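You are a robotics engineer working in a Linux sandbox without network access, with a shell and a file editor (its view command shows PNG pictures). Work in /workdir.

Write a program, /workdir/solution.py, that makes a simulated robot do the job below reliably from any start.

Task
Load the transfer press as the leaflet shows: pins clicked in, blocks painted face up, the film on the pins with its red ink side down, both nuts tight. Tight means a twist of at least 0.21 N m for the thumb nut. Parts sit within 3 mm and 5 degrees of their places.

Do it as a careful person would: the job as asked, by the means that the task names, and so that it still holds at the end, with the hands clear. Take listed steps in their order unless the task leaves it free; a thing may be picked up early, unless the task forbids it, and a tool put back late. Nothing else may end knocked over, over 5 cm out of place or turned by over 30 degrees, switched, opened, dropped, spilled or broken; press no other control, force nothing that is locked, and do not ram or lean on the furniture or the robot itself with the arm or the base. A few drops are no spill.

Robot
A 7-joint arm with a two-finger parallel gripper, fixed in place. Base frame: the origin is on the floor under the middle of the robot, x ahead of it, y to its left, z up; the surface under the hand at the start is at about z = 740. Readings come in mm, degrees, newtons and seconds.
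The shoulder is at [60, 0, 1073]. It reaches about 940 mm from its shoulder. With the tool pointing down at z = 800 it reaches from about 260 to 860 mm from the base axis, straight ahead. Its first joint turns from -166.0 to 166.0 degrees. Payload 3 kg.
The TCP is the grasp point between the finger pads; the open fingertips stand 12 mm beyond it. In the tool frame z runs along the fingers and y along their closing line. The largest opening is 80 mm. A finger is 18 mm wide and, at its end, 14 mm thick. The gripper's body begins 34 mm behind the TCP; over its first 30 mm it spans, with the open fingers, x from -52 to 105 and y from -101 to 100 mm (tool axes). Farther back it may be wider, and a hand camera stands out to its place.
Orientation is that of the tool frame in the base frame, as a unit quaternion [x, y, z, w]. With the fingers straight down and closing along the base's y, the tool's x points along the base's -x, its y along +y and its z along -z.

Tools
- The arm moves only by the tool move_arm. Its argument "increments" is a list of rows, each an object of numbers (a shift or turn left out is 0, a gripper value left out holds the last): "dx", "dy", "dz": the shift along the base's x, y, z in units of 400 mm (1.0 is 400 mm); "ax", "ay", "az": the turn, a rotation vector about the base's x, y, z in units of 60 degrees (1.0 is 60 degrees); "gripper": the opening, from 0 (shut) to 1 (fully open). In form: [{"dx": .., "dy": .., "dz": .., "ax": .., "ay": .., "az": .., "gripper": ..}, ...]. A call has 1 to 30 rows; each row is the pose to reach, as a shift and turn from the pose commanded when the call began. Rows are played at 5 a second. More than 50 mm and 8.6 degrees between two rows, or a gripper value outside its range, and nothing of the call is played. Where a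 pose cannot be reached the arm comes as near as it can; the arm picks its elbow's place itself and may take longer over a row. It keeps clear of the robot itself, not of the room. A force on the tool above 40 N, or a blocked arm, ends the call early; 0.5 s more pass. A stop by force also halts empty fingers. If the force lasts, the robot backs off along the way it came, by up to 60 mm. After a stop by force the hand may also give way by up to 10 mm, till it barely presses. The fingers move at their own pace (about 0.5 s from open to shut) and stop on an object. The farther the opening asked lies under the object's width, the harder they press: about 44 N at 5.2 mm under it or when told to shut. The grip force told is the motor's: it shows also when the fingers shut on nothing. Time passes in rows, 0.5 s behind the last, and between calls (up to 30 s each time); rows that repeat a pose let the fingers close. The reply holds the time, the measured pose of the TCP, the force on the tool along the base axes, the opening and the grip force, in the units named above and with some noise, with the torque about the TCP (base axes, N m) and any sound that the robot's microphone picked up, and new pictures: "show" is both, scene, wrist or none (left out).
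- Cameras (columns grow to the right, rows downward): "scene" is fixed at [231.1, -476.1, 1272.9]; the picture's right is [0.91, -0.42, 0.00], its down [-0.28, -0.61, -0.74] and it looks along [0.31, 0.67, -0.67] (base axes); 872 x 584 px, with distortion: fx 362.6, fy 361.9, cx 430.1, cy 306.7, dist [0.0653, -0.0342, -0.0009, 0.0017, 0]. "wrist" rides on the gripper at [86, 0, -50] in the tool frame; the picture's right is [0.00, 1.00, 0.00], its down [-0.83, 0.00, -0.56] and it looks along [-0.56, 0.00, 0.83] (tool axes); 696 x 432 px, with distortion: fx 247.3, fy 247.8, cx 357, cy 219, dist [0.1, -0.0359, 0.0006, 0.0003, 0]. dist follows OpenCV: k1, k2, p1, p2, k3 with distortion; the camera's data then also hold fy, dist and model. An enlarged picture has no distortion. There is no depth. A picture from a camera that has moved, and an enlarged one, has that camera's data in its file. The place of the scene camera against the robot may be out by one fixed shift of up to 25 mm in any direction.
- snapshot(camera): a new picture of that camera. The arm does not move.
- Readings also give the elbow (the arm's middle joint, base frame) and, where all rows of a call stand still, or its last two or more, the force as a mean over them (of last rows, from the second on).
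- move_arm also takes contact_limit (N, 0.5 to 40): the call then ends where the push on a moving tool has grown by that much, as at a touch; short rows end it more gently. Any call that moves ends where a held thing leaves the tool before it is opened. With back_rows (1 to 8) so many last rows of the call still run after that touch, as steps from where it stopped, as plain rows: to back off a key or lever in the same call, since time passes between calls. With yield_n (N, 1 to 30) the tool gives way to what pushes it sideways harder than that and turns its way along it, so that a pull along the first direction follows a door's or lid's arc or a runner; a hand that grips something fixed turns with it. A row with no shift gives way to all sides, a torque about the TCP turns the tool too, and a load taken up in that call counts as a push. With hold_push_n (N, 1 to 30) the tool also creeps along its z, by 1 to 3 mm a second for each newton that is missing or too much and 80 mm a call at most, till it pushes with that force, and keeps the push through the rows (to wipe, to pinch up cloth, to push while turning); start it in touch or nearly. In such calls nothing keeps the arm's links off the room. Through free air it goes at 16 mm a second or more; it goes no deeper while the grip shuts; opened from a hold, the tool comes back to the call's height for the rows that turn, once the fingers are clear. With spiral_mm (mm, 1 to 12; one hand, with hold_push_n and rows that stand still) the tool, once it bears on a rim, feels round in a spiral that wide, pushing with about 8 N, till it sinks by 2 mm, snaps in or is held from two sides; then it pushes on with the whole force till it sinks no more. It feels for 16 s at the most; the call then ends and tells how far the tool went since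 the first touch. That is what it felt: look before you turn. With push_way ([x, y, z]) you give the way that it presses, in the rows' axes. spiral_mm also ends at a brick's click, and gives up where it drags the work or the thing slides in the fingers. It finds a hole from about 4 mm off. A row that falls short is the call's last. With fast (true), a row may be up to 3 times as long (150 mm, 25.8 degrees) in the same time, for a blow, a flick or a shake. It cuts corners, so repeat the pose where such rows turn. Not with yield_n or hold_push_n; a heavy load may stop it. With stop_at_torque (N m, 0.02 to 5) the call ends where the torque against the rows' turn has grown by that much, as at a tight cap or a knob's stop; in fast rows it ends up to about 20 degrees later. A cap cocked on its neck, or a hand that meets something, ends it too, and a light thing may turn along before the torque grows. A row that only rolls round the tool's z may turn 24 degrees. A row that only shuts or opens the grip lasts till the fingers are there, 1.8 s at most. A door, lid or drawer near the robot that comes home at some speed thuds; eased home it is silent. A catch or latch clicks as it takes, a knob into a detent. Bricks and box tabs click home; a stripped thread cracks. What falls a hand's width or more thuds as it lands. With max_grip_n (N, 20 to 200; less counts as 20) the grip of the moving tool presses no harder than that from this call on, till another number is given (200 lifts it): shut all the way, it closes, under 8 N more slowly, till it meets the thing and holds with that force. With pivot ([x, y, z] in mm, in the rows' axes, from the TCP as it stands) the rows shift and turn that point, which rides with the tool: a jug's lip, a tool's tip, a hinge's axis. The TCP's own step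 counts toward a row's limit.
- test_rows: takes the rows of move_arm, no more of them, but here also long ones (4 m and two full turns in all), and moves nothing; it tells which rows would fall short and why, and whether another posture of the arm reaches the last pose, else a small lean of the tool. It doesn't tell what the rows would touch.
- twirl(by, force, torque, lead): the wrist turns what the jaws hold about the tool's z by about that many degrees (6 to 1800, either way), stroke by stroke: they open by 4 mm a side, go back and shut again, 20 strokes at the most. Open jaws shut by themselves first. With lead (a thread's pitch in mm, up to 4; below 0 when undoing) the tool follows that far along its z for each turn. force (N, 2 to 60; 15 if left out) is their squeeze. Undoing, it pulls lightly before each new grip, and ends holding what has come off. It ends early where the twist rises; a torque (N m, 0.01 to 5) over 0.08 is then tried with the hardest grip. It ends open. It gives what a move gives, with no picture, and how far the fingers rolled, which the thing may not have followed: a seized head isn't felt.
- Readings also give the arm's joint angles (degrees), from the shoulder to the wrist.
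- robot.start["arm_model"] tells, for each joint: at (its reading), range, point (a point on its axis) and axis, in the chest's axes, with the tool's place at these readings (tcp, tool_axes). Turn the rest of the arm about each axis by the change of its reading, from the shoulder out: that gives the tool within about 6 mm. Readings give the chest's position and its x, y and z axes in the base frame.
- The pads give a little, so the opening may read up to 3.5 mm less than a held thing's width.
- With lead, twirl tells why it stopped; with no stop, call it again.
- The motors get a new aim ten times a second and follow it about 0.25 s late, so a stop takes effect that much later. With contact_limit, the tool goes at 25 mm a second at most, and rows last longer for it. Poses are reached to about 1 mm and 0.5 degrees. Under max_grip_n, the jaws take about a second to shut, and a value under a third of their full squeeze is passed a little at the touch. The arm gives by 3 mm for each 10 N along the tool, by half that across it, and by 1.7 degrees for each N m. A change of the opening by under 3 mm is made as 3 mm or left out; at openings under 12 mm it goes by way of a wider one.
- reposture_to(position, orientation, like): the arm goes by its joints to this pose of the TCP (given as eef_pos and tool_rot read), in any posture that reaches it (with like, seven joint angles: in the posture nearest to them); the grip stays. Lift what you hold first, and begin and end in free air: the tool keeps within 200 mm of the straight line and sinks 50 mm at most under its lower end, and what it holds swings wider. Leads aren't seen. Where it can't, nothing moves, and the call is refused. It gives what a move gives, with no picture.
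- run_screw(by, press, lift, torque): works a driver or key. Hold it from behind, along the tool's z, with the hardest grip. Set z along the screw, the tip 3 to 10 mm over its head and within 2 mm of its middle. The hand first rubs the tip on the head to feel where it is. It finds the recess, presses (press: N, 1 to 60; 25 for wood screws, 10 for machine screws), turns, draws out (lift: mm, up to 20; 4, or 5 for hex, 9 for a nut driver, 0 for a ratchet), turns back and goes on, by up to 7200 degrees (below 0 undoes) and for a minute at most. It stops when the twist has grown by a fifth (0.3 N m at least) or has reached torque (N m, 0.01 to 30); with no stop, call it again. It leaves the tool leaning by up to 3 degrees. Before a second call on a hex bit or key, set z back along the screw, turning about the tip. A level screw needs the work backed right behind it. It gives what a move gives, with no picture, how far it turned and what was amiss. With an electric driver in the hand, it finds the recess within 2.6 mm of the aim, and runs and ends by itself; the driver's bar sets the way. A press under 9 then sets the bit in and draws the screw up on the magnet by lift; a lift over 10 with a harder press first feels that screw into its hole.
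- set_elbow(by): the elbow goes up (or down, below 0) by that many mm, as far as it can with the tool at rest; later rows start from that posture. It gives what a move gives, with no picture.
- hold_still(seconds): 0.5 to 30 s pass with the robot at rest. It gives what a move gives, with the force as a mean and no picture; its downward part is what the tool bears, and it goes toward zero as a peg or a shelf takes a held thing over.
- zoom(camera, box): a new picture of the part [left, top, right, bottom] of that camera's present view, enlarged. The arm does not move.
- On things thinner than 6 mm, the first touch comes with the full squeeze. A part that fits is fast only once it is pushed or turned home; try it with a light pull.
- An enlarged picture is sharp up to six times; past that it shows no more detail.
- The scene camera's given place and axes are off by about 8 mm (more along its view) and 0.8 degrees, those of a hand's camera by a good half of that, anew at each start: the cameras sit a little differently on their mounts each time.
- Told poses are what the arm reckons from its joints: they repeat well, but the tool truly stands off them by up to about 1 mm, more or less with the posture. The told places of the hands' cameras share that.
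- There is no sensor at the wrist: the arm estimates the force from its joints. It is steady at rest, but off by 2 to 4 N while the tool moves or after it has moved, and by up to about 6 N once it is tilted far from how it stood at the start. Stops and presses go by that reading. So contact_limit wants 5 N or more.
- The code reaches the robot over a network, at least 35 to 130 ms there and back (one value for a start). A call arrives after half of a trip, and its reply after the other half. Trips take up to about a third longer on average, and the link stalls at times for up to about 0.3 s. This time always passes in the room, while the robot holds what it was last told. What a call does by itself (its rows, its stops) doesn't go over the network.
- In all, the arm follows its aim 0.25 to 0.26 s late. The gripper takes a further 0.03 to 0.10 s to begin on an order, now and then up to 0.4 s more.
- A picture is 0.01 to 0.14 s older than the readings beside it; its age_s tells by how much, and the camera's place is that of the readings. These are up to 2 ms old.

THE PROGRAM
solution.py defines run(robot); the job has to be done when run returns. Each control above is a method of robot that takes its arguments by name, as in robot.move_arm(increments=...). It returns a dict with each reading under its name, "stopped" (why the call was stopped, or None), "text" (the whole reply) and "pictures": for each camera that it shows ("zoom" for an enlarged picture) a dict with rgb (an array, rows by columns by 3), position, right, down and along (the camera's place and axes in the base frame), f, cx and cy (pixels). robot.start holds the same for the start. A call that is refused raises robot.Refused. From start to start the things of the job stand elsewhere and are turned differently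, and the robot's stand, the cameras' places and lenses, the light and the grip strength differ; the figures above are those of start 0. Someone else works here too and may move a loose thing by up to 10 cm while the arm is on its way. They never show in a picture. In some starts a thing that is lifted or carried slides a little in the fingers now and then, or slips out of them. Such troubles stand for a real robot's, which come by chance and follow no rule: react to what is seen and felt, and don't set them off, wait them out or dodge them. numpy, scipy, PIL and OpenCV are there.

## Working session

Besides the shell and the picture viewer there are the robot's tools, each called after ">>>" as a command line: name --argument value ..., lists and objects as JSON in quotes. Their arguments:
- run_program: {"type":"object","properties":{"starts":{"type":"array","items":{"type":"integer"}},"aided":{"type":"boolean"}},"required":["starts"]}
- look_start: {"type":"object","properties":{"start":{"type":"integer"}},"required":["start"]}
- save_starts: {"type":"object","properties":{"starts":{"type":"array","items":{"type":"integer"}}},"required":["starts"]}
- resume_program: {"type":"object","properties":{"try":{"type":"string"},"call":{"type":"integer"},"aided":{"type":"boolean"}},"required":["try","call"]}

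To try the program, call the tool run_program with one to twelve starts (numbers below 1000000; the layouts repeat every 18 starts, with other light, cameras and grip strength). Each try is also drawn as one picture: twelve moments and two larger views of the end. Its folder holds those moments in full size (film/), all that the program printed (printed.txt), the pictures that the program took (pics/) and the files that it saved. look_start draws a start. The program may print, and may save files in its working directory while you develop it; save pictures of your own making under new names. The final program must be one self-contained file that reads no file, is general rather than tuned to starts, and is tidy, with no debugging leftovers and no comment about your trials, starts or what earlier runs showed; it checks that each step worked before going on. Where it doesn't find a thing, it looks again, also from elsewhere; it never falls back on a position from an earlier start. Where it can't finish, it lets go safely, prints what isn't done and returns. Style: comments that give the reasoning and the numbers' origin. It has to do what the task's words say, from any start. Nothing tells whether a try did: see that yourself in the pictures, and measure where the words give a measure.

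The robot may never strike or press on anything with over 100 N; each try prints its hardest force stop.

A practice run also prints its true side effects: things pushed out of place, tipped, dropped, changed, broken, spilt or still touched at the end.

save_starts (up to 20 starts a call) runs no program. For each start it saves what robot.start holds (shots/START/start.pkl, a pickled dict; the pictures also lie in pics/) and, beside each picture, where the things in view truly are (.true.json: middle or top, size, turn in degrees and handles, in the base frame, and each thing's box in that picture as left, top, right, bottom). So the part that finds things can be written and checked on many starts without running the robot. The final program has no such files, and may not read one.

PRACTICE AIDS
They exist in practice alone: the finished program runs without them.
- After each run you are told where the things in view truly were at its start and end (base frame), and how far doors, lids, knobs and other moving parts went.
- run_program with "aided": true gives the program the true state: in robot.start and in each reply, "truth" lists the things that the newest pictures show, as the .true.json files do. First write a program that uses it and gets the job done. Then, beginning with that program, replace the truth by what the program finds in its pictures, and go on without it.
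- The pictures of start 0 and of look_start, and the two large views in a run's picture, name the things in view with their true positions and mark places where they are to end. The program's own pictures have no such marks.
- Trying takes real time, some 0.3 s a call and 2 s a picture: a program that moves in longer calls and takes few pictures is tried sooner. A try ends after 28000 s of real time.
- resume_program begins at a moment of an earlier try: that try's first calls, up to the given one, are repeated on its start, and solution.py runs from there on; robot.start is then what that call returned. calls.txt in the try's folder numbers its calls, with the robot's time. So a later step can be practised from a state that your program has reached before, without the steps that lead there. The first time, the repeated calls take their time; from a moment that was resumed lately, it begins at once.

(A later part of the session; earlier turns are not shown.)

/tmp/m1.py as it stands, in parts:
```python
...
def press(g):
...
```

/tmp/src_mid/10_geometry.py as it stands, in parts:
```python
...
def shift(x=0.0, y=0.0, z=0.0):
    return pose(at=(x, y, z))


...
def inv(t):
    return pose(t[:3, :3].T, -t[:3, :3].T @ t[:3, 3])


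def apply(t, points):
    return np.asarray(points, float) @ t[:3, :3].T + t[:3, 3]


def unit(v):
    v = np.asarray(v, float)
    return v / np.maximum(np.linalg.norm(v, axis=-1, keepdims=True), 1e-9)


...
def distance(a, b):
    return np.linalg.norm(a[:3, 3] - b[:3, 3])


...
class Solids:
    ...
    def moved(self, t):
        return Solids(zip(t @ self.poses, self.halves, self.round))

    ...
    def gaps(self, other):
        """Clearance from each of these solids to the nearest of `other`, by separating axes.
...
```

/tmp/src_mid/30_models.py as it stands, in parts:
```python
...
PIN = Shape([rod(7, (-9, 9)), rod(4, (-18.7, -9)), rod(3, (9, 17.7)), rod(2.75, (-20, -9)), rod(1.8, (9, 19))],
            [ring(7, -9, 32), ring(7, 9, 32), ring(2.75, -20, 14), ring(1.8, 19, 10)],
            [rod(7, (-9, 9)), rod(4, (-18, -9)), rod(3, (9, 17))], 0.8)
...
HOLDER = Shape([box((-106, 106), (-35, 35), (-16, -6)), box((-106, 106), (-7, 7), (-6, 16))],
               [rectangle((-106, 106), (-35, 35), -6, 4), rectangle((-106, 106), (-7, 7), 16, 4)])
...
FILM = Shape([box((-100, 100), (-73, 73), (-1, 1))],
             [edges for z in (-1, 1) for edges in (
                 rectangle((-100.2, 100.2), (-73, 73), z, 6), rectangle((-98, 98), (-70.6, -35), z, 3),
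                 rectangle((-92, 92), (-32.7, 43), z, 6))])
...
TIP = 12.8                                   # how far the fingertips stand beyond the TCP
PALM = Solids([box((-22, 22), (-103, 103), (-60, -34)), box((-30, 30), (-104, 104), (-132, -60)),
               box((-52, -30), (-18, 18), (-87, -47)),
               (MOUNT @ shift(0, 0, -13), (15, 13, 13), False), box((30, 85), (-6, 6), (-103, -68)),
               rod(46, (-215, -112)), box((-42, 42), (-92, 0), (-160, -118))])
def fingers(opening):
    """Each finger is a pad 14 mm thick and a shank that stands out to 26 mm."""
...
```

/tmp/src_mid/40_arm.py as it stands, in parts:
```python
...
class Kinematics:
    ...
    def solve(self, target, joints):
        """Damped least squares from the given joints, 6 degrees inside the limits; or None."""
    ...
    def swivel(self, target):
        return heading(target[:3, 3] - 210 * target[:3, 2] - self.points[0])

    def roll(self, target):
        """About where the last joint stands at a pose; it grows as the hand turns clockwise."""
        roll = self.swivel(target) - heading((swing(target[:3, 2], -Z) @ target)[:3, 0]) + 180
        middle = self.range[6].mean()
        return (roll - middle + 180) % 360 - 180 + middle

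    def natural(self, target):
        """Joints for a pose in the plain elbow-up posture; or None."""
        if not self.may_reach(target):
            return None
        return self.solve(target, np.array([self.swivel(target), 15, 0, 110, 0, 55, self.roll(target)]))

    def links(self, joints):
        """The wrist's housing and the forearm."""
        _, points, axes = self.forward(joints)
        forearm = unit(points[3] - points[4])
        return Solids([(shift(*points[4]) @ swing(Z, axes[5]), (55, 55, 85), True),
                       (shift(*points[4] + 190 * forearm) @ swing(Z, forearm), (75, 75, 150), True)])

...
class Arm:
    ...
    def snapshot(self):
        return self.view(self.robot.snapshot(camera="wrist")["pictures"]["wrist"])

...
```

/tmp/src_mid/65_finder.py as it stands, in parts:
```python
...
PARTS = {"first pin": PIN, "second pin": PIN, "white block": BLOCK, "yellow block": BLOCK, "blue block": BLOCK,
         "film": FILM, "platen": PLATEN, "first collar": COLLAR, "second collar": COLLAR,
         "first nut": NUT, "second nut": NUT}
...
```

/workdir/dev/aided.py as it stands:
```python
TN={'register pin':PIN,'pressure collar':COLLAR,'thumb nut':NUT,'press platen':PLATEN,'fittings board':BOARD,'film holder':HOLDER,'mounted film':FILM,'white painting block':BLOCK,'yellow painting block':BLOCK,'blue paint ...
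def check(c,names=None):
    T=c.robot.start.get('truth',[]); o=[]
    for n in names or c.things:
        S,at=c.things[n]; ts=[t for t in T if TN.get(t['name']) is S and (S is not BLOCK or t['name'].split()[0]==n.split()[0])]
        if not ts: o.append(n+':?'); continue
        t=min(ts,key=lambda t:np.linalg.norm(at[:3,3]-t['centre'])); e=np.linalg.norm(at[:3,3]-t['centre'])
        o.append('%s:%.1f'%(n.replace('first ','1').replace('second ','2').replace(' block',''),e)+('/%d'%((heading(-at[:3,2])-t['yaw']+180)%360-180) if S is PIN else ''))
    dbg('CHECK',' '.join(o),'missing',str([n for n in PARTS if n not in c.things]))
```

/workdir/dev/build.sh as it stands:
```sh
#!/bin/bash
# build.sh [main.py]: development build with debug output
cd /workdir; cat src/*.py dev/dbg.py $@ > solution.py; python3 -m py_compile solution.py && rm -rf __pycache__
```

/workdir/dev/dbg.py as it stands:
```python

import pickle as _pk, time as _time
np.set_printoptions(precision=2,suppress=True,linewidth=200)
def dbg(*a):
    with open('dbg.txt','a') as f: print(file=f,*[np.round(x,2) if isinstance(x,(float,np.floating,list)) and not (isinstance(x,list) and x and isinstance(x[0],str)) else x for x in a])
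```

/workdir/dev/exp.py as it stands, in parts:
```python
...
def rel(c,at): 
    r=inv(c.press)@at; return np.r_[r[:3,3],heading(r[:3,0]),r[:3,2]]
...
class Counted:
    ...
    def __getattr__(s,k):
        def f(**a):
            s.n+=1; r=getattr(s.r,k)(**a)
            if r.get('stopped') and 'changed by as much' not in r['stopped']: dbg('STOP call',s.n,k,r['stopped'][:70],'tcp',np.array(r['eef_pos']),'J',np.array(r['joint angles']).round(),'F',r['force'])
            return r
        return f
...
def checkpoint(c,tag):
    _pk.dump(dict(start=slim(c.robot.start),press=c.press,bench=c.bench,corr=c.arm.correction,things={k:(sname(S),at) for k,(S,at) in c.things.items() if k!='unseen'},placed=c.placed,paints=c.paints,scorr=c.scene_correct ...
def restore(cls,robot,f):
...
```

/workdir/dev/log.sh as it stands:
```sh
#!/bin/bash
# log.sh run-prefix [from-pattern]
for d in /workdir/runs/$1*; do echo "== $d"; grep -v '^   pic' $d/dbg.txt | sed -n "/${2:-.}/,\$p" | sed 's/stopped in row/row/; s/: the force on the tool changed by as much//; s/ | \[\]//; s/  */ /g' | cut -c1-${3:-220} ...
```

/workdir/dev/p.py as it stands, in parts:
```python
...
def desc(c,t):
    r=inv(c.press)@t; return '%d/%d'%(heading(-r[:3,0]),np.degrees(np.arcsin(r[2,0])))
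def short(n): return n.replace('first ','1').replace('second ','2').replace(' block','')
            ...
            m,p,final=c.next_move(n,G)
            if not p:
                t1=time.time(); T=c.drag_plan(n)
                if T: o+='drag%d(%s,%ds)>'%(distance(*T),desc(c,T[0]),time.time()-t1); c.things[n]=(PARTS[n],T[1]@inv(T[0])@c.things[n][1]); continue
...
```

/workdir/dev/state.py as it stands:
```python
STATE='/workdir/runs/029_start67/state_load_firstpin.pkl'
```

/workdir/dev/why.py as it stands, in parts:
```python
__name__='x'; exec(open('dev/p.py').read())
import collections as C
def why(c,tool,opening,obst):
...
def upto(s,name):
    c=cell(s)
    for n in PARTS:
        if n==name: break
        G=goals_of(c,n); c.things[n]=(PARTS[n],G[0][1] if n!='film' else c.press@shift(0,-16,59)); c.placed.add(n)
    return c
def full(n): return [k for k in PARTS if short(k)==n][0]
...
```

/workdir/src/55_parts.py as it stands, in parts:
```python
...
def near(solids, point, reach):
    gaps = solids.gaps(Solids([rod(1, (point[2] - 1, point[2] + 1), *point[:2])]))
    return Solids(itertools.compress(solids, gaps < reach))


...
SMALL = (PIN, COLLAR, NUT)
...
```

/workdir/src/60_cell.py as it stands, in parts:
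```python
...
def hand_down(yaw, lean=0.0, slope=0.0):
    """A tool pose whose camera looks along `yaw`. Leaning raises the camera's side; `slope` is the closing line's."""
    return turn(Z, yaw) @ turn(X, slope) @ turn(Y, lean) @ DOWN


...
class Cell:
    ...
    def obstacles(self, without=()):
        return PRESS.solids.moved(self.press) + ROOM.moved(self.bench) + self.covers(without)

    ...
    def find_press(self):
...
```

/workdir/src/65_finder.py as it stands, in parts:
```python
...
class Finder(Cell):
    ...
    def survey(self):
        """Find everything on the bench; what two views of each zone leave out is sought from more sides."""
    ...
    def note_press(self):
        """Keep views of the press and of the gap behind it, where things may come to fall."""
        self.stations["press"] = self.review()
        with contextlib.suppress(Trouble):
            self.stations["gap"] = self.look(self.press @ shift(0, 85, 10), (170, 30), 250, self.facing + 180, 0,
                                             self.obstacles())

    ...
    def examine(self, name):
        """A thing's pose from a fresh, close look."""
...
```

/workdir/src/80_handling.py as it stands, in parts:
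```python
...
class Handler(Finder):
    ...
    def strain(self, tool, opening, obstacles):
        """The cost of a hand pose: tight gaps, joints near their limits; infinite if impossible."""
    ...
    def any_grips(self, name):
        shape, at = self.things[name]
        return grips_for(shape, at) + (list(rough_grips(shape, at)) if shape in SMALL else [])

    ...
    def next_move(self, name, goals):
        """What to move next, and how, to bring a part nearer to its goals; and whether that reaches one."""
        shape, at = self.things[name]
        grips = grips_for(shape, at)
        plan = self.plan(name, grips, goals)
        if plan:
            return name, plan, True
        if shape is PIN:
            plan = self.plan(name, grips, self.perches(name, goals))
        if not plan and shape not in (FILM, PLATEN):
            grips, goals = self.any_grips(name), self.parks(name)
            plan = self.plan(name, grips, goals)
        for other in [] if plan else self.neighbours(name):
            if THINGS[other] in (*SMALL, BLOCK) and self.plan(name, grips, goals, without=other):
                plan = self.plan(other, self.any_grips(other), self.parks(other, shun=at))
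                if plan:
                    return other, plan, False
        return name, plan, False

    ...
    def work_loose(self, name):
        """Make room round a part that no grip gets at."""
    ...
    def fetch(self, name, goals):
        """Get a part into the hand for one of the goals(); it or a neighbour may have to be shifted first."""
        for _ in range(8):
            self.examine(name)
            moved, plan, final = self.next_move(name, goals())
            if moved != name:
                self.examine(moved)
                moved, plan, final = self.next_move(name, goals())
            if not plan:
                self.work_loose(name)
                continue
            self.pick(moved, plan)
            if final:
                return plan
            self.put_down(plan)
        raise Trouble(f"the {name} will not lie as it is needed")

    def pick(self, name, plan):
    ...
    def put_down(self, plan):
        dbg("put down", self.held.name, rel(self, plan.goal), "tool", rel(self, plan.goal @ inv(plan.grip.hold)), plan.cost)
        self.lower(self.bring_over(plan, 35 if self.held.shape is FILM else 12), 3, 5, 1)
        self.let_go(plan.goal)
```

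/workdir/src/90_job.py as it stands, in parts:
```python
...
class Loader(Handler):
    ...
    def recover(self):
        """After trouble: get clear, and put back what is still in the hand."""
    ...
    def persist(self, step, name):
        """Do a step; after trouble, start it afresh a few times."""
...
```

View /tmp/top.png

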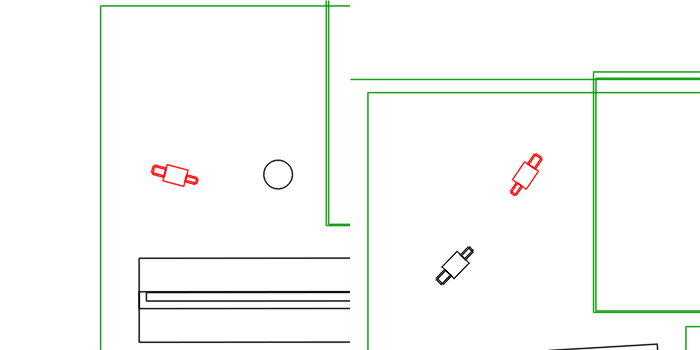

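```bash
cd /workdir; cat > /tmp/dr.py <<'E'
import sys; A=sys.argv[1:]; sys.argv=sys.argv[:1]
exec(open('dev/why.py').read())
for a in ('7:2pin','12:1pin'):
    s,n=a.split(':'); name=full(n); self=c=upto(int(s),name)
    shape, at = self.things[name]; print(a,'base',at[:3,3],'shoulder in press',apply(inv(c.press),c.arm.kinematics.points[0]),{short(k):rel(c,v[1])[:4].round().tolist() for k,v in c.things.items() if distance(v[1],at)<200})
    others = near(self.obstacles(without=[name]), at[:3, 3], 550)
    for without in ([name],[name,'film']):
      others=self.obstacles(without=without)
      tools = [(lean,slope,int(yaw),way,shift(*at[:2, 3], 754 + 0.16 * abs(lean)+.12*abs(slope)) @ hand_down(c.facing-90+yaw, lean,slope) @ shift(0, 47 * way, -TIP)) for lean in (0, 15, -15,-30,30,45) for slope in (0,15,30,45) for yaw in range(0, 360, 10) for way in (1, -1) for slope in [slope*-way]]
      W=[why(c,t[4],80,others) for t in tools]; print(without,dict(C.Counter(W)),[t[:4] for t,w in zip(tools,W) if w=='ok'][:14])
      G=c.any_grips(name); W=[why(c,g.tool,g.opening,others+shape.solids.moved(at)) for g in G]; print('   grips',dict(C.Counter(W)))
E
python3 /tmp/dr.py
```

```text
7:2pin base [410. 787. 747.] shoulder in press [ -28.27 -691.12  332.9 ] {'holder': [-262.0, 9.0, 16.0, 0.0], 'film': [-262.0, 12.0, 83.0, 0.0], '2pin': [-338.0, 113.0, 7.0, 165.0], '1collar': [-252.0, 113.0, 5.0, 48.0]}
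['second pin'] {'far': 1298, 'hit7': 239, 'hit12': 54, 'hit11': 67, 'hit0': 3, 'hit3': 3, 'hit9': 3, 'hit6': 43, 'ok': 1, 'links': 1, 'hit8': 1, 'hit10': 15} [(15, 0, 260, 1)]
   grips {'far': 13280, 'hit7': 484, 'hit12': 636, 'hit10': 62, 'hit9': 108, 'hit11': 616}
['second pin', 'film'] {'far': 1298, 'hit0': 46, 'hit6': 113, 'hit3': 39, 'ik': 12, 'hit7': 76, 'ok': 94, 'hit5': 2, 'hit9': 29, 'hit10': 1, 'hit8': 18} [(0, 45, 50, 1), (0, -45, 180, -1), (0, -45, 220, -1), (0, -45, 240, -1), (15, 0, 230, 1), (15, 0, 240, 1), (15, 0, 250, 1), (15, 0, 260, 1), (15, 0, 310, -1), (15, 0, 320, -1), (15, -30, 240, -1), (15, -30, 260, -1), (15, 30, 310, 1), (15, 30, 330, 1)]
   grips {'far': 13280, 'hit7': 520, 'hit6': 98, 'ik': 113, 'hit0': 22, 'hit9': 466, 'hit12': 17, 'ok': 623, 'hit3': 15, 'hit8': 32}
12:1pin base [511.   508.   746.95] shoulder in press [-224.38 -492.96  332.9 ] {'holder': [-263.0, 3.0, 16.0, 3.0], 'film': [-263.0, 5.0, 83.0, 3.0], '1pin': [-269.0, 185.0, 7.0, -124.0], '2pin': [-327.0, 110.0, 7.0, 46.0]}
['first pin'] {'hit7': 493, 'ok': 16, 'hit8': 15, 'hit6': 241, 'hit12': 182, 'hit9': 118, 'hit10': 19, 'hit0': 52, 'hit3': 65, 'hit11': 182, 'far': 316, 'links': 16, 'hit4': 4, 'hit1': 4, 'hit2': 1, 'ik': 1, 'hit5': 3} [(0, 0, 0, -1), (0, 0, 340, -1), (0, 0, 350, -1), (-15, 0, 0, -1), (-15, 0, 10, -1), (-15, 0, 340, -1), (-15, 0, 350, -1), (-30, 0, 0, -1), (-30, 0, 350, -1), (-30, -15, 20, -1), (-30, -45, 40, -1), (30, 0, 170, 1), (45, 0, 170, 1), (45, 0, 180, 1)]
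   grips {'hit7': 6816, 'hit6': 2054, 'hit12': 2552, 'hit11': 1948, 'far': 716, 'hit8': 4, 'hit9': 966, 'links': 45, 'hit10': 82, 'hit3': 3}
['first pin', 'film'] {'hit7': 494, 'ok': 34, 'hit8': 16, 'hit6': 249, 'hit12': 167, 'hit9': 123, 'hit10': 19, 'hit0': 65, 'hit3': 69, 'hit11': 162, 'far': 316, 'hit4': 4, 'hit1': 5, 'hit2': 1, 'ik': 1, 'hit5': 3} [(0, 0, 0, -1), (0, 0, 340, -1), (0, 0, 350, -1), (0, 45, 350, 1), (-15, 0, 0, -1), (-15, 0, 10, -1), (-15, 0, 340, -1), (-15, 0, 350, -1), (-15, 45, 10, 1), (-30, 0, 0, -1), (-30, 0, 10, -1), (-30, 0, 20, -1), (-30, 0, 60, 1), (-30, 0, 70, 1)]
   grips {'hit7': 6816, 'hit6': 2054, 'hit12': 2552, 'hit11': 1946, 'far': 716, 'hit8': 6, 'hit9': 966, 'ok': 45, 'hit10': 82, 'hit3': 3}
```

```bash
cd /workdir; cat > /tmp/dr.py <<'E'
import sys; A=sys.argv[1:]; sys.argv=sys.argv[:1]
exec(open('dev/why.py').read())
name='second pin'; self=c=upto(7,name); shape, at = self.things[name]
print({short(k):rel(c,v[1])[:4].round().tolist() for k,v in c.things.items() if distance(v[1],at)<330})
others=self.obstacles(without=[name,'first collar'])
tools = [(lean,slope,int(yaw),way,shift(*at[:2, 3], 754 + 0.16 * abs(lean)+.12*abs(slope)) @ hand_down(c.facing-90+yaw, lean,slope) @ shift(0, 47 * way, -TIP)) for lean in (0,4,8,12,16,20,24,-4,-8,-12,-16,-24) for slope in (0,) for yaw in range(0, 360, 5) for way in (1, -1)]
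ok=[t for t in tools if c.strain(t[4],80,others)<np.inf]; print([t[:4] for t in ok])
for L in (20,35,50,65,80,95):
    sl=shift(*L*unit(at[:3,2]*(1,1,0))); c.things[name]=(PIN,sl@at); G=c.any_grips(name); O=others+PIN.solids.moved(sl@at)
    G=sorted(G,key=lambda g:g.cost)[:5000]; best=next(((g.cost,g.rough,desc(c,g.tool)) for g in G if c.strain(g.tool,g.opening,O)<np.inf),None)
    print(L,best,sum(c.strain(sl@t[4],80,others)<np.inf for t in ok))
c.things[name]=(PIN,at); H,F=c.things['holder'][1],c.things['film'][1]
for d in ((0,-20),(0,-40),(40,0),(-40,0)):
    m=shift(*c.press[:3,:2]@d); c.things['holder']=(HOLDER,m@H); c.things['film']=(FILM,m@F); O=c.obstacles()
    G=sorted(c.any_grips(name),key=lambda g:g.cost); print(d,next(((g.cost,g.rough,desc(c,g.tool)) for g in G if c.strain(g.tool,g.opening,O)<np.inf),None))
E
time python3 /tmp/dr.py
```

```text
{'board': [-238.0, -128.0, 8.0, -8.0], 'holder': [-262.0, 9.0, 16.0, 0.0], 'film': [-262.0, 12.0, 83.0, 0.0], '1pin': [-50.0, 44.0, 49.0, 0.0], '2pin': [-338.0, 113.0, 7.0, 165.0], '1collar': [-252.0, 113.0, 5.0, 48.0], '2collar': [-268.0, -136.0, 21.0, 42.0], '2nut': [-373.0, -188.0, 8.0, 42.0]}
[(16, 0, 260, 1)]
20 None 0
35 None 0
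50 None 0
65 None 0
80 None 0
95 None 0
(0, -20) None
(0, -40) None
(40, 0) None
(-40, 0) None
real	0m33.150s
user	0m30.707s
sys	0m2.439s
```

```bash
cd /workdir; cat > /tmp/dr.py <<'E'
import sys; A=sys.argv[1:]; sys.argv=sys.argv[:1]
exec(open('dev/why.py').read())
name='second pin'; self=c=upto(7,name); shape, at = self.things[name]; K=c.arm.kinematics
O=c.obstacles(without=['film','holder']); F=FILM.solids.moved(c.things['film'][1])
G=[g for g in c.any_grips(name) if c.strain(g.tool,g.opening,O)<np.inf]
R=[]
for g in G:
    hand=(fingers(g.opening)+PALM).moved(g.tool)+K.links(K.natural(g.tool))
    need=next(d for d in range(0,300,4) if hand.gaps(F.moved(shift(*-d*c.press[:3,1]))).min()>3)
    R.append((need,desc(c,g.tool),round(g.cost),round(g.opening),int(hand.gaps(F.moved(shift(*-(need-4)*c.press[:3,1]))).argmin()),K.natural(g.tool).round().tolist()))
for r in sorted(R)[:4]: print(r)
print(K.range.round().tolist())
for lean in range(0,40,4):
    t=shift(*at[:2,3],756)@hand_down(K.swivel(at)+180,lean); print(lean,round(np.linalg.norm(t[:3,3]-210*t[:3,2]-K.points[0])),(lambda j: j is not None and j.round().tolist())(K.solve(t,np.array([K.swivel(t),60,0,50,0,60,K.roll(t)]))))
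print(K.points.round())
E
time python3 /tmp/dr.py
```

```text
Traceback (most recent call last):
  File "/tmp/dr.py", line 9, in <module>
    need=next(d for d in range(0,300,4) if hand.gaps(F.moved(shift(*-d*c.press[:3,1]))).min()>3)
StopIteration

real	0m17.430s
user	0m16.432s
sys	0m1.182s
```

```bash
cd /workdir; sed -i 's/need=next(d for d in range(0,300,4) if hand.gaps(F.moved(shift(\*-d\*c.press\[:3,1\]))).min()>3)/need=next((d for d in range(0,300,4) if hand.gaps(F.moved(shift(*-d*c.press[:3,1]))).min()>3),999)/' /tmp/dr.py; python3 /tmp/dr.py
```

```text
(196, '-23/29', 38, 76, 14, [62.0, 76.0, 4.0, 48.0, 29.0, 39.0, 111.0])
(196, '-23/29', 42, 71, 14, [62.0, 76.0, 4.0, 48.0, 29.0, 39.0, 111.0])
(196, '156/-23', 36, 76, 14, [61.0, 80.0, 8.0, 41.0, 15.0, 45.0, -59.0])
(196, '156/-23', 40, 71, 14, [61.0, 80.0, 8.0, 41.0, 15.0, 45.0, -59.0])
[[-164.0, 164.0], [-99.0, 99.0], [-164.0, 164.0], [6.0, 174.0], [-164.0, 164.0], [-33.0, 179.0], [-209.0, 119.0]]
0 868 False
4 854 False
8 840 False
12 826 False
16 813 False
20 800 False
24 787 [64.0, 83.0, 5.0, 38.0, 1.0, 36.0, -193.0]
28 776 [63.0, 79.0, 6.0, 46.0, 1.0, 27.0, -194.0]
32 765 [61.0, 78.0, 8.0, 51.0, 0.0, 20.0, -195.0]
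36 754 [60.0, 77.0, 10.0, 54.0, -0.0, 14.0, -196.0]
[[  60.    0. 1073.]
 [  60.    0. 1073.]
 [  60.    2. 1389.]
 [  54.   84. 1388.]
 [  32.  439. 1221.]
 [  32.  439. 1221.]
 [  26.  527. 1114.]]
```

```bash
cd /workdir; python3 - <<'E'
def sub(p,old,new):
    s=open(p).read(); assert s.count(old)>=1,(p,old); open(p,'w').write(s.replace(old,new,1))
sub('src/80_handling.py','''        for _ in range(8):
            self.examine(name)
''','''        twins = [other for other in self.things if THINGS[other] is THINGS[name] in SMALL and other not in {name, *self.placed}]
        for _ in range(8):
            self.examine(name)
''')
sub('src/80_handling.py','''            if not plan:
                self.work_loose(name)
                continue
            self.pick(moved, plan)
            if final:
                return plan
            self.put_down(plan)
''','''            if plan:
                self.pick(moved, plan)
                if final:
                    return plan
                self.put_down(plan)
            elif twins and twins[0] in self.things:
                # The two of a pair are alike, and with the other one gone there is more room.
                twin = twins.pop()
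                self.things[name], self.things[twin] = self.things[twin], self.things[name]
            else:
                self.work_loose(name)
''')
sub('dev/p.py','''            if not p:
''','''            tw=n.replace('first','second')
            if not p and k==0 and tw!=n: c.things[n],c.things[tw]=c.things[tw],c.things[n]; o+='swap>'; continue
            if not p:
''')
E
python3 dev/p.py 12
```

```text
12 1pin:swap>perch35>via111/29 2pin:drag80(145/8,3s)>perch34>via111/27 white:8 yellow:1 blue:park5>6 film:19 platen:1 1collar:12 2collar:4 1nut:7 2nut:26 t99
```

```bash
cd /workdir; cat > dev/drop.py <<'E'
class Dropper(Counted):
    def arm_drops(s,c,names,seed=0):
        rng=np.random.default_rng(seed+int(abs(sum(s.start['joint angles']))*10)+int(np.asarray(s.start['pictures']['wrist']['rgb']).sum()%1000))
        s.c=c; s.due={n:int(rng.uniform(1,55 if 'pin' in n else 24)) for n in names}
    def move_arm(s,**a):
        call=Counted.__getattr__(s,'move_arm'); c=s.__dict__.get('c'); rows=a['increments']
        if c is None or not c.held or c.held.name not in s.__dict__.get('due',{}) or len(a)>1 or rows[0]==rows[-1] and len(rows)>1: return call(**a)
        n=c.held.name
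        if s.due[n]>=len(rows): s.due[n]-=len(rows); return call(**a)
        k=s.due.pop(n); g=min(1,(c.arm.width+9)/80)
        rows=[dict(r) for r in rows[:k+2]]
        for r in rows[k:]: r['gripper']=g
        call(increments=rows); r=call(increments=[dict(gripper=0)]*2); Counted.__getattr__(s,'hold_still')(seconds=2)
        key={'pin':'pin','collar':'collar','nut':'nut','block':n.split()[0]}.get(n.split()[-1],n); key='mounted' if n=='film' else key
        T=[(apply(inv(c.bench),t['centre']).round().tolist(),round(t.get('tilt',-1))) for t in s.r.snapshot(camera='scene').get('truth',[]) if key in t['name']]
        dbg('DROP',n,'true',str(T)); r['stopped']='dev drop'; return r
def run(robot):
    global T0; T0=_time.time()
    try:
        if 'STATE' in globals(): c=restore(Loader,robot,STATE); c.robot.__class__=Dropper
        else:
            c=Loader(Dropper(robot)); c.find_press(); c.survey(); c.note_press(); check(c); checkpoint(c,'survey')
        c.robot.arm_drops(c,DROPS,SEED)
        for name in PARTS:
            if name in c.placed: continue
            try: c.persist(c.load,name); dbg('DONE',name,'real %.0f'%(_time.time()-T0)); checkpoint(c,'load_'+name.replace(' ',''))
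            except Trouble as t:
                dbg('FAILED',name,str(t)); c.placed.add(name)
                with contextlib.suppress(Trouble): c.recover()
            if name==LAST: break
    except Exception:
        import traceback; dbg(traceback.format_exc()); raise
E
cat > dev/sum.sh <<'E'
#!/bin/bash
# sum.sh run-prefix [width]: the story of each drop
for d in /workdir/runs/$1*; do echo "== $d"; grep -E '^(DROP|LOST|TROUBLE|FAILED|DONE|STOP|HUB|stroke|Traceback|.*Error|CHECK )' $d/dbg.txt | sed 's/  */ /g; s/a move ended early/early/; s/^TROUBLE [a-z]* [a-z]* /T /' | cut -c1-${2:-130} | awk '/^DONE/{printf "%s ", $0; next}{print}'; echo; done
E
chmod +x dev/sum.sh
echo "DROPS=[n for n in PARTS if n!='film']; SEED=0; LAST=None" > dev/state.py; dev/build.sh dev/exp.py dev/aided.py dev/state.py dev/drop.py
```

```text
(no output)
```

>>> run_program --starts '[12,4]' --aided true

```text
start 12: the program ran to its end; ended at 4013 s after 1857 calls; force stops 1, the hardest at 40 N; side effects: none; picture: runs/034_start12/film.png
truly, at the start (base frame, mm): white painting block middle [464.0, 75.0, 749.0], turned 121.0 degrees; yellow painting block middle [542.0, 14.0, 749.0], turned 37.0 degrees; blue painting block middle [403.0, 177.0, 749.0], turned 111.0 degrees; pressure collar middle [254.0, 226.0, 745.0], turned -36.0 degrees; pressure collar middle [323.0, 291.0, 761.0], turned -156.0 degrees; mounted film middle [387.0, 378.0, 823.0], turned -42.0 degrees; press platen middle [808.0, -5.0, 761.0], turned 42.0 degrees; register pin middle [511.0, 508.0, 747.0], turned 12.0 degrees; thumb nut middle [396.0, 69.0, 748.0], turned 25.0 degrees; register pin middle [417.0, 497.0, 747.0], turned -179.0 degrees; thumb nut middle [238.0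, 342.0, 752.0], turned 131.0 degrees; fittings board middle [313.0, 285.0, 748.0], turned -45.0 degrees; film holder middle [386.0, 376.0, 756.0], turned -42.0 degrees
truly, at the end (base frame, mm): white painting block middle [513.0, 226.0, 789.0], turned 135.0 degrees; yellow painting block middle [561.0, 179.0, 789.0], turned -45.0 degrees; blue painting block middle [607.0, 132.0, 789.0], turned -45.0 degrees; pressure collar middle [644.0, 95.0, 785.0], turned -19.0 degrees; pressure collar middle [477.0, 263.0, 829.0], turned 2.0 degrees; mounted film middle [560.0, 176.0, 799.0], turned -43.0 degrees; press platen middle [603.0, 198.0, 826.0], turned -39.0 degrees; register pin middle [511.0, 508.0, 747.0], turned 12.0 degrees; thumb nut middle [645.0, 95.0, 843.0], turned -176.0 degrees; thumb nut middle [476.0, 263.0, 843.0], turned 7.0 degrees; leaflet middle [688.0, 306.0, 873.0], turned -45.0 degrees; transfer press middle [568.0, 187.0, 789.0], turned -45.0 degrees; film holder middle [386.0, 376.0, 756.0], turned -42.0 degrees; fittings board middle [313.0, 285.0, 748.0], turned -45.0 degrees
truly, parts that move: brown mailer left inner wall turns from 90 (shut) to 0 (open) degrees: -0 at the start, -0 to -0 on the way, -0 at the end; brown mailer left wall top turns from 90 (shut) to 0 (open) degrees: -0 at the start, -0 to -0 on the way, -0 at the end; brown mailer left outer wall turns from 90 (shut) to 0 (open) degrees: -0 at the start, -0 to -0 on the way, -0 at the end; brown mailer left back ear turns from 90 (shut) to 0 (open) degrees: 0 at the start, 0 to 0 on the way, 0 at the end; brown mailer left lid wing turns from 90 (shut) to 0 (open) degrees: 0 at the start, 0 to 0 on the way, 0 at the end; brown mailer left front ear turns from 90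 (shut) to 0 (open) degrees: -0 at the start, -0 to -0 on the way, -0 at the end
Trouble with the first pin: a move ended early (dev drop).
Trouble with the second pin: there is no free way to a pose.
Trouble with the second pin: there is no free way to a pose.
Trouble with the second pin: there is no free way to a pose.
Trouble with the second pin: there is no free way to a pose.
Trouble with the second pin: there is no free way to a pose.
Trouble with the second pin: there is no free way to a pose.
Trouble with the second pin: there is no free way to a pose.
Trouble with the white block: a move ended early (dev drop).
Trouble with the yellow block: a move ended early (dev drop).
Trouble with the blue block: a move ended early (dev drop).
Trouble with the platen: a move ended early (dev drop).
Trouble with the platen: there is no way to take hold of the platen.
Trouble with the platen: there is no way to take hold of the platen.
Trouble with the platen: the platen is nowhere in sight.
Trouble with the platen: the platen is nowhere in sight.
Trouble with the platen: the platen is nowhere in sight.
Trouble with the platen: the platen is nowhere in sight.
Trouble with the first collar: a move ended early (dev drop).
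Trouble with the first collar: a move ended early (stopped in row 5: the force on the tool passed its limit at 40 N (the readings are from after the stop); the commanded pose is now the measured one).
Trouble with the second collar: the second collar slipped out of the fingers.
Trouble with the second collar: the second collar does not sit in its place.
Trouble with the second collar: there is no way to take hold of the second collar.
Trouble with the second collar: there is no way to take hold of the second collar.
Trouble with the second collar: there is no way to take hold of the second collar.
Trouble with the second collar: there is no way to take hold of the second collar.
Trouble with the second collar: there is no way to take hold of the second collar.
Trouble with the first nut: a move ended early (dev drop).
Trouble with the second nut: a move ended early (dev drop).

start 4: the program ran to its end; ended at 4478 s after 2006 calls; force stops 0; side effects: tp platen on the floor; picture: runs/034_start4/film.png
truly, at the start (base frame, mm): white painting block middle [613.0, 166.0, 749.0], turned -35.0 degrees; yellow painting block middle [678.0, 132.0, 749.0], turned -39.0 degrees; blue painting block middle [566.0, 212.0, 749.0], turned -45.0 degrees; pressure collar middle [492.0, 354.0, 761.0], turned -121.0 degrees; pressure collar middle [528.0, 274.0, 745.0], turned 4.0 degrees; mounted film middle [531.0, 463.0, 823.0], turned -45.0 degrees; press platen middle [921.0, 43.0, 761.0], turned 30.0 degrees; register pin middle [348.0, 427.0, 747.0], turned 163.0 degrees; thumb nut middle [410.0, 478.0, 748.0], turned 65.0 degrees; register pin middle [614.0, 565.0, 747.0], turned 168.0 degrees; thumb nut middle [494.0, 214.0, 748.0], turned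 -79.0 degrees; fittings board middle [455.0, 356.0, 748.0], turned -45.0 degrees
truly, at the end (base frame, mm): white painting block middle [656.0, 296.0, 789.0], turned 135.0 degrees; yellow painting block middle [703.0, 250.0, 789.0], turned -45.0 degrees; blue painting block middle [749.0, 203.0, 789.0], turned -45.0 degrees; pressure collar middle [618.0, 333.0, 795.0], turned 115.0 degrees; pressure collar middle [618.0, 334.0, 785.0], turned 0.0 degrees; mounted film middle [602.0, 184.0, 765.0], turned -55.0 degrees; press platen middle [328.0, -7.0, 27.0], turned -177.0 degrees; register pin middle [793.0, 156.0, 787.0], turned 112.0 degrees; thumb nut middle [542.0, 386.0, 752.0], turned 72.0 degrees; register pin middle [614.0, 565.0, 747.0], turned 168.0 degrees; thumb nut middle [618.0, 334.0, 843.0], turned -173.0 degrees; film holder middle [530.0, 461.0, 756.0], turned -45.0 degrees; fittings board middle [453.0, 355.0, 748.0], turned -46.0 degrees; transfer press middle [710.0, 257.0, 789.0], turned -45.0 degrees; leaflet middle [829.0, 376.0, 873.0], turned -45.0 degrees
truly, parts that move: brown mailer left inner wall turns from 90 (shut) to 0 (open) degrees: -0 at the start, -0 to -0 on the way, -0 at the end; brown mailer left wall top turns from 90 (shut) to 0 (open) degrees: -0 at the start, -0 to -0 on the way, -0 at the end; brown mailer left outer wall turns from 90 (shut) to 0 (open) degrees: -0 at the start, -0 to -0 on the way, -0 at the end; brown mailer left back ear turns from 90 (shut) to 0 (open) degrees: 0 at the start, 0 to 0 on the way, 0 at the end; brown mailer left front ear turns from 90 (shut) to 0 (open) degrees: -0 at the start, -0 to -0 on the way, -0 at the end; brown mailer left lid wing turns from 90 (shut) to 0 (open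) degrees: 0 at the start, 0 to 0 on the way, 0 at the end; brown mailer front wall turns from 90 (shut) to 0 (open) degrees: 0 at the start, 0 to 0 on the way, 0 at the end

Trouble with the second pin: there is no way to take hold of the second pin.
Trouble with the white block: a move ended early (dev drop).
Trouble with the white block: the white block is no longer where it was.
Trouble with the yellow block: a move ended early (dev drop).
Trouble with the platen: a move ended early (dev drop).
Trouble with the platen: the platen is nowhere in sight.
Trouble with the platen: the platen is nowhere in sight.
Trouble with the platen: the platen is nowhere in sight.
Trouble with the platen: the platen is nowhere in sight.
Trouble with the platen: the platen is nowhere in sight.
Trouble with the platen: the platen is nowhere in sight.
Trouble with the first collar: the fingers met something on the way to the first collar.
Trouble with the first collar: the fingers met something on the way to the first collar.
Trouble with the first collar: the fingers met something on the way to the first collar.
Trouble with the first collar: a move ended early (dev drop).
Trouble with the first collar: the first collar does not sit in its place.
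Trouble with the first collar: there is no way to take hold of the first collar.
Trouble with the first collar: there is no way to take hold of the first collar.
Trouble with the second collar: there is no way to take hold of the second collar.
Trouble with the second collar: there is no way to take hold of the second collar.
Trouble with the second collar: there is no way to take hold of the second collar.
Trouble with the second collar: there is no way to take hold of the second collar.
Trouble with the second collar: there is no way to take hold of the second collar.
Trouble with the second collar: there is no way to take hold of the second collar.
Trouble with the second collar: there is no way to take hold of the second collar.
Trouble with the first nut: a move ended early (dev drop).
Trouble with the first nut: the fingers met something on the way to the first nut.
Trouble with the second nut: there is no way to take hold of the second nut.
Trouble with the second nut: there is no way to take hold of the second nut.
Trouble with the second nut: there is no way to take hold of the second nut.
Trouble with the second nut: there is no way to take hold of the second nut.
Trouble with the second nut: there is no way to take hold of the second nut.
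Trouble with the second nut: there is no way to take hold of the second nut.
Trouble with the second nut: there is no way to take hold of the second nut.
```

```bash
cd /workdir; dev/sum.sh 034 110 | uniq; dev/log.sh 034_start12 'DONE first pin' 170 | head -24 | grep -v '^ pic'
```

```text
== /workdir/runs/034_start12
CHECK platen:0.7 board:0.2 holder:0.1 film:0.5 white:0.5 blue:0.2 yellow:0.6 1collar:0.2 2collar:0.4 1nut:0.5 
DROP first pin true [([-268.0, 187.0, 7.0], 90), ([122.0, -46.0, 47.0], 90)]
T early (dev drop)
LOST first pin [123.25 -47.63 93.57 84.64 0.64 -0.77 -0. ]
DONE first pin real 191 HUB [-281.64 169.35 132.4 -129.99 0.22 0.26 -0.94] [ 53.8 30.2 -3.4 111.3 -28. 27.1 69.7] [-301.99 154.48 53.0
T there is no free way to a pose
HUB [-282.49 169.64 132.7 -129.75 0.22 0.27 -0.94] [ 57.4 30.3 -7.1 111.5 -24.8 26.4 67.6] [-302.2 154.26 53.0
T there is no free way to a pose
HUB [-281.08 168.5 132.5 -129.99 0.22 0.26 -0.94] [ 55.7 30.1 -5.4 111.7 -26.1 26.5 68.5] [-302.26 154.52 53.1
T there is no free way to a pose
HUB [-282.21 169.35 132.9 -130.01 0.21 0.27 -0.94] [ 57.2 30.2 -6.8 111.6 -24.8 26.2 67.7] [-302.23 154.65 53.
T there is no free way to a pose
HUB [-282.07 170.06 132.7 -129.92 0.22 0.26 -0.94] [ 56.9 30.4 -6.5 111.2 -25.4 27. 68.2] [-302.16 154.47 53. 
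T there is no free way to a pose
HUB [-281.43 168.72 132.6 -129.82 0.22 0.26 -0.94] [ 56.7 30.2 -6.4 111.6 -25.6 26.6 68.2] [-302.61 154.81 52.
T there is no free way to a pose
HUB [-282.56 169.28 132.3 -130.13 0.23 0.26 -0.94] [ 58.1 30.4 -7.7 111.3 -25. 26.8 68.3] [-302.21 154.56 53.0
T there is no free way to a pose
FAILED second pin there is no free way to a pose
DROP white block true [([33.0, -97.0, 9.0], 180)]
T early (dev drop)
LOST white block [ -19.54 -112.07 84.49 -133.14 0.01 0. 1. ]
DONE white block real 628 DROP yellow block true [([45.0, -91.0, 22.0], 90)]
T early (dev drop)
LOST yellow block [ 42.75 -65.09 84.57 34.08 -0. 0.02 1. ]
DONE yellow block real 732 DROP blue block true [([-109.0, -124.0, 9.0], 0)]
T early (dev drop)
LOST blue block [ -62.18 -132.12 68.89 142.57 -0. -0. 1. ]
DONE blue block real 849 stroke [ 3.2 -33.14 74.01 -88.29 0.01 -0.17 -0.98] [ 0. -33.78 74.01 -90. -0. -0.17 -0.98] -0.61
DONE film real 887 DROP platen true [([10.0, 19.0, 101.0], 37)]
T (dev drop)
LOST platen [ -0.04 -10.38 156.99 -0.1 0. 0. 1. ]
T is no way to take hold of the platen
T platen is nowhere in sight
HUB [ -1.26 48.93 231.6 -89.57 0. -0.34 -0.94] [ 160.7 -34.4 -127. 98. -31.2 82.9 -2.2] [ 74.58 103.41 342.91 
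T platen is nowhere in sight
HUB [ -0.91 48.57 231.5 -89.8 0. -0.34 -0.94] [ 160.4 -34.8 -126.5 97.8 -31.6 83.4 -1.7] [ 74.56 103.42 342.91
T platen is nowhere in sight
HUB [ -0.83 48.78 231.4 -89.92 -0. -0.34 -0.94] [ 161. -34.3 -127.5 97.8 -30.7 83. -2. ] [ 74.37 103.34 342.91
T platen is nowhere in sight
FAILED platen the platen is nowhere in sight
DROP first collar true [([-250.0, -194.0, 5.0], 0), ([-193.0, -64.0, 21.0], 0)]
T early (dev drop)
LOST first collar [-182.67 -55.33 126.24 67.15 -0.02 0.01 1. ]
STOP call 1468 move_arm stopped in row 5: the force on the tool passed its limit at 40 N (the tcp [477.9 256. 
T early (stopped in row 5: the force on the tool passed its limit at 40 N (the readings are from after the sto
DONE first collar real 1796 HUB [-250.63 -195.55 32.1 74.97 0.08 0.29 -0.96] [ 7.7 16. 29.8 158.8 -136.2 13.9 -39.1] [ 119.54 -11.02 123.0
DROP second collar true [([-309.0, -188.0, 5.0], 180), ([-119.0, -11.0, 93.0], 10)]
LOST second collar [118.89 -10.28 112.01 -0.06 0. -0. 1. ]
T the second collar slipped out of the fingers
T the second collar does not sit in its place
T there is no way to take hold of the second collar
FAILED second collar there is no way to take hold of the second collar
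DROP first nut true [([-39.0, -205.0, 8.0], 0), ([-300.0, -95.0, 24.0], 0)]
T early (dev drop)
LOST first nut [-297.12 -96.59 130.62 -131.5 -0.35 -0.51 0.78]
DONE first nut real 2230 DROP second nut true [([4.0, -161.0, 8.0], 0), ([-119.0, -11.0, 103.0], 0)]
T early (dev drop)
LOST second nut [ 5.19 -152.45 130.43 -161.7 -0.07 0.04 1. ]
DONE second nut real 2282 
== /workdir/runs/034_start4
CHECK platen:0.9 board:0.9 holder:? film:0.2 white:1.2 blue:0.9 yellow:0.9 1collar:1.7 2collar:1.8 1nut:1.7 2n
DROP first pin true [([117.0, -47.0, 47.0], 90), ([-287.0, 150.0, 7.0], 90)]
T early (dev drop)
LOST first pin [123.42 -46.8 58.93 -31. 0. -1. 0. ]
STOP call 139 move_arm stopped in row 3: the held thing left the tool; the commanded pose is tcp [752.2 133.2 
T early (stopped in row 3: the held thing left the tool; the commanded pose is now the measured one)
LOST first pin [116.76 -46.92 121.42 -22.74 -0. -1. 0. ]
HUB [-294.75 124.16 97.8 69.81 -0.03 -0.08 -1. ] [ 37. 61.8 15.8 56.7 -13.2 67.5 -154.1] [-285.33 150.86 44.45
T there is no free way to a pose
HUB [-295.39 124.65 97.8 70.06 -0.03 -0.08 -1. ] [ 38. 62. 14.2 56. -11.4 67.9 -155. ] [-285.52 150.57 44.25 -
T there is no free way to a pose
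HUB [-294.54 124.66 97.6 69.71 -0.04 -0.08 -1. ] [ 38.4 61.7 13.1 56.4 -10.1 67.5 -155.2] [-285.49 150.68 44.1
T there is no free way to a pose
HUB [-295.6 124.16 97.6 70.06 -0.03 -0.08 -1. ] [ 27.6 66.3 34.6 55.4 -31.2 71. -148. ] [-285.38 150.75 44.46 
T there is no free way to a pose
HUB [-294.33 124.73 97.9 69.81 -0.03 -0.08 -1. ] [ 38.2 61.9 13.6 56. -10.8 67.9 -155. ] [-285.54 150.71 44.19
T there is no free way to a pose
FAILED first pin there is no free way to a pose
T there is no way to take hold of the second pin
FAILED second pin there is no way to take hold of the second pin
DROP white block true [([-4.0, -134.0, 9.0], 0)]
T early (dev drop)
LOST white block [ -4.76 -133.03 84.35 -169.42 -0. 0. 1. ]
T the white block is no longer where it was
DONE white block real 841 DROP yellow block true [([40.0, -98.0, 9.0], 0)]
T early (dev drop)
LOST yellow block [ 0.24 -11. 84.69 -179.9 -0. 0. 1. ]
DONE yellow block real 893 DONE blue block real 922 stroke [ 4.29 -34.87 74.01 -90.36 -0. -0.17 -0.98] [ -0. -33.78 74.01 -90. -0. -0.17 -0.98] -0.81
DONE film real 962 DROP platen true [([-87.0, -465.0, -713.0], 169)]
T (dev drop)
LOST platen [ 39.22 -10.53 172.68 167.79 -0.04 0.03 1. ]
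T platen is nowhere in sight
FAILED platen the platen is nowhere in sight
T the fingers met something on the way to the first collar
DROP first collar true [([-223.0, -86.0, 21.0], 0), ([-120.0, -11.0, 45.0], 0)]
T early (dev drop)
LOST first collar [-119.14 -10.89 112.14 0.47 0. -0. 1. ]
T the first collar does not sit in its place
T there is no way to take hold of the first collar
FAILED first collar there is no way to take hold of the first collar
T there is no way to take hold of the second collar
FAILED second collar there is no way to take hold of the second collar
DROP first nut true [([-178.0, -41.0, 17.0], 131), ([-124.0, -184.0, 8.0], 0)]
T early (dev drop)
LOST first nut [-156.5 -16.95 130.21 20.18 -0. 0. 1. ]
T the fingers met something on the way to the first nut
DONE first nut real 3216 stroke [-172.6 -88.36 42.89 5.07 0. 0. -1. ] [-206.93 -81.55 42.89 5.07 0. 0. -1. ] -2.99
T there is no way to take hold of the second nut
FAILED second nut there is no way to take hold of the second nut

== /workdir/runs/034_start12
DONE first pin real 191
CHECKPOINT load_firstpin call 158
inspect 1 0.52 ('PIN', array([-269.18, 187.6 , 7. , -125.5 , -0.58, -0.81, 0. ]))
inspect 2 0.75 ('PIN', array([-267.47, 186.42, 7.07, -123.24, -0.55, -0.84, 0. ]))
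HUB [-281.64 169.35 132.4 -129.99 0.22 0.26 -0.94] [ 53.8 30.2 -3.4 111.3 -28. 27.1 69.7] [-301.99 154.48 53.02 134.94 0.1 -0.1 -0.99]
TROUBLE second pin there is no free way to a pose
review 0.8 [ 0.04 -0.16 -0.05 -0.01]
inspect 1 0.48 ('PIN', array([-269.54, 187.45, 7. , -124.86, -0.57, -0.82, 0. ]))
inspect 2 0.76 ('PIN', array([-267.67, 186.2 , 7.13, -123.23, -0.55, -0.84, 0. ]))
HUB [-282.49 169.64 132.7 -129.75 0.22 0.27 -0.94] [ 57.4 30.3 -7.1 111.5 -24.8 26.4 67.6] [-302.2 154.26 53.08 134.94 0.1 -0.1 -0.99]
TROUBLE second pin there is no free way to a pose
review 0.81 [0.22 0.01 0.08 0.01]
inspect 1 0.5 ('PIN', array([-269.75, 187.76, 7. , -123.1 , -0.55, -0.84, 0. ]))
inspect 2 0.77 ('PIN', array([-267.73, 186.46, 7.17, -123.15, -0.55, -0.84, 0. ]))
HUB [-281.08 168.5 132.5 -129.99 0.22 0.26 -0.94] [ 55.7 30.1 -5.4 111.7 -26.1 26.5 68.5] [-302.26 154.52 53.12 134.94 0.1 -0.1 -0.99]
TROUBLE second pin there is no free way to a pose
review 0.82 [-0.3 -0.12 0.04 -0.02]
inspect 1 0.49 ('PIN', array([-269.13, 187.63, 7. , -125.6 , -0.58, -0.81, 0. ]))
inspect 2 0.77 ('PIN', array([-267.71, 186.59, 7.13, -122.81, -0.54, -0.84, 0. ]))
HUB [-282.21 169.35 132.9 -130.01 0.21 0.27 -0.94] [ 57.2 30.2 -6.8 111.6 -24.8 26.2 67.7] [-302.23 154.65 53.08 134.94 0.1 -0.1 -0.99]
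TROUBLE second pin there is no free way to a pose
review 0.81 [-0.26 -0.25 0.03 -0. ]
inspect 1 0.48 ('PIN', array([-269.23, 187.55, 7. , -125.13, -0.58, -0.82, 0. ]))
```

```bash
cd /workdir; d=runs/034_start12; sed -n '/DROP white/,/DONE yellow/p' $d/dbg.txt | grep -vE '^  +(lower|lift|grip)|^left|^review' | sed 's/  */ /g' | cut -c1-170 | head -60;  sed -n '/DROP platen/,/nowhere/p' $d/dbg.txt | sed 's/  */ /g' | cut -c1-150 | head -32
```

```text
DROP white block true [([33.0, -97.0, 9.0], 180)]
TROUBLE white block a move ended early (dev drop)
LOST white block [ -19.54 -112.07 84.49 -133.14 0.01 0. 1. ]
novel (-10, -135, 0) (0.031, [15.0, -59.0, 8.0])
inspect 1 0 None
 pic 31
inspect 2 0 None
 pic 32
fallen 0.37 [ 15.03 -27.32 56.4 -3.32 -0.15 -0.05 0.99]
 pic 33
novel (-10, -135, 60) (0.026, [16.0, -59.0, 8.0]) (0.026, [25.0, -89.0, 8.0])
inspect 1 0.5 ('BLOCK', array([ 33.28, -97.83, 8.99, 73.06, 0. , 0. , 1. ]))
 pic 34
inspect 2 0.54 ('BLOCK', array([ 33.08, -97.83, 8.97, 70.19, 0. , 0. , 1. ]))
 pic 35
elbow [ -23.7 11.2 36. 142. -5.9 32.4 -127.7]
inspect 3 0.75 ('BLOCK', array([ 33.12, -97.26, 8.94, 71.5 , 0. , 0. , 1. ]))
 pic 36
face [-0.17 -0.48] [-0. -0.06]
pick white block [ 33.12 -97.26 8.94 71.5 0. 0. 1. ] tool [ 36.29 -87.78 22.11 -108.5 0.06 0.16 -0.98] cost 13.33 open 80 
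confirm white block 0.84 0.04 [-0.37 -0.24 -0.28]
 pic 37
held white block 0.7 1 [ 0.01 -0.87 0. ] [-0.46 0.04 -0.38]
 pic 38
press seen 0.78 [-0.23 -0.09 0.11]
elbow [ -2.1 20.6 26.7 134.8 -1.4 29.6 -110.2]
verify white block 0.69 [-0.33 -0.17 0.05] 0.0
 pic 39
DONE white block real 628
CHECKPOINT load_whiteblock call 351
inspect 1 0.62 ('BLOCK', array([ 103.26, -141.52, 8.97, 82.03, 0. , 0. , 1. ]))
 pic 40
inspect 2 0.79 ('BLOCK', array([ 103.29, -141.36, 8.96, 81.95, 0. , 0. , 1. ]))
 pic 41
face [-0.15 -0.49] [-0.21 -0.88]
pick yellow block [ 103.29 -141.36 8.96 81.95 0. 0. 1. ] tool [ 103.29 -141.36 20.76 -8.05 0. 0. -1. ] cost 0.0 open 55.8 
elbow [ -31. 12.5 32.1 141.1 -6.2 32.6 -139. ]
confirm yellow block 0.93 0.11 [ 0.09 -0.01 0.01]
 pic 42
DROP yellow block true [([45.0, -91.0, 22.0], 90)]
TROUBLE yellow block a move ended early (dev drop)
LOST yellow block [ 42.75 -65.09 84.57 34.08 -0. 0.02 1. ]
novel press (0.04, [32.0, -114.0, 8.0])
inspect 1 0.37 ('BLOCK', array([ 41.54, -100.27, 9. , 95.05, 0. , 0. , 1. ]))
 pic 43
inspect 2 0.3 ('BLOCK', array([ 40.71, -99.64, 9. , 94.99, 0. , 0. , 1. ]))
 pic 44
fallen 0.01 [ 31.07 -113.8 8.54 44.91 -0. -0. 1. ]
 pic 45
elbow [ -22.4 8.2 32.7 145. -1.5 31.8 -133.6]
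novel (-10, -135, 0) (0.029, [32.0, -75.0, 8.0])
elbow [ -9.1 4.4 30. 125.4 -10.7 69.6 -19.1]
inspect 1 0.43 ('BLOCK', array([ 40.44, -82.42, 9. , 89.96, 0. , 0. , 1. ]))
 pic 46
elbow [ 5.7 28.1 14. 113.1 -17.9 58.9 -13.9]
inspect 2 0.43 ('BLOCK', array([ 40.17, -81.92, 9. , 89.67, 0. , 0. , 1. ]))
 pic 47
elbow [ -23.4 13.6 35.8 139. -8.5 33.4 -125.7]
inspect 3 0.4 ('BLOCK', array([ 40.25, -81.77, 9. , 89.94, 0. , 0. , 1. ]))
 pic 48
DROP platen true [([10.0, 19.0, 101.0], 37)]
TROUBLE platen a move ended early (dev drop)
LOST platen [ -0.04 -10.38 156.99 -0.1 0. 0. 1. ]
review 0.29 [-1.12 -1.25 0.03 1.16]
inspect 1 0 None
 pic 74
inspect 2 0 None
 pic 75
fallen 0.28 [-3.33 82.64 79.55 -4.53 0.08 0.99 0.09]
 pic 76
novel press (0.016, [73.0, 40.0, 66.0])
inspect 1 0 None
 pic 77
inspect 2 0 None
 pic 78
fallen 0.73 [ 76.61 70.56 194.18 -165.46 -0. 1. 0.02]
 pic 79
TROUBLE platen there is no way to take hold of the platen
review 0.22 [ 66.21 -31.07 0.02 0.94]
inspect 1 0 None
 pic 80
inspect 2 0 None
 pic 81
fallen 0.54 [ 83.55 77.12 188.77 -137.75 -0.06 1. 0. ]
 pic 82
novel press (0.016, [73.0, 40.0, 66.0])
inspect 1 0 None
 pic 83
inspect 2 0 None
 pic 84
fallen 0.57 [-28.38 51.07 156.45 -43.55 0.02 -1. -0.05]
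 pic 85
```

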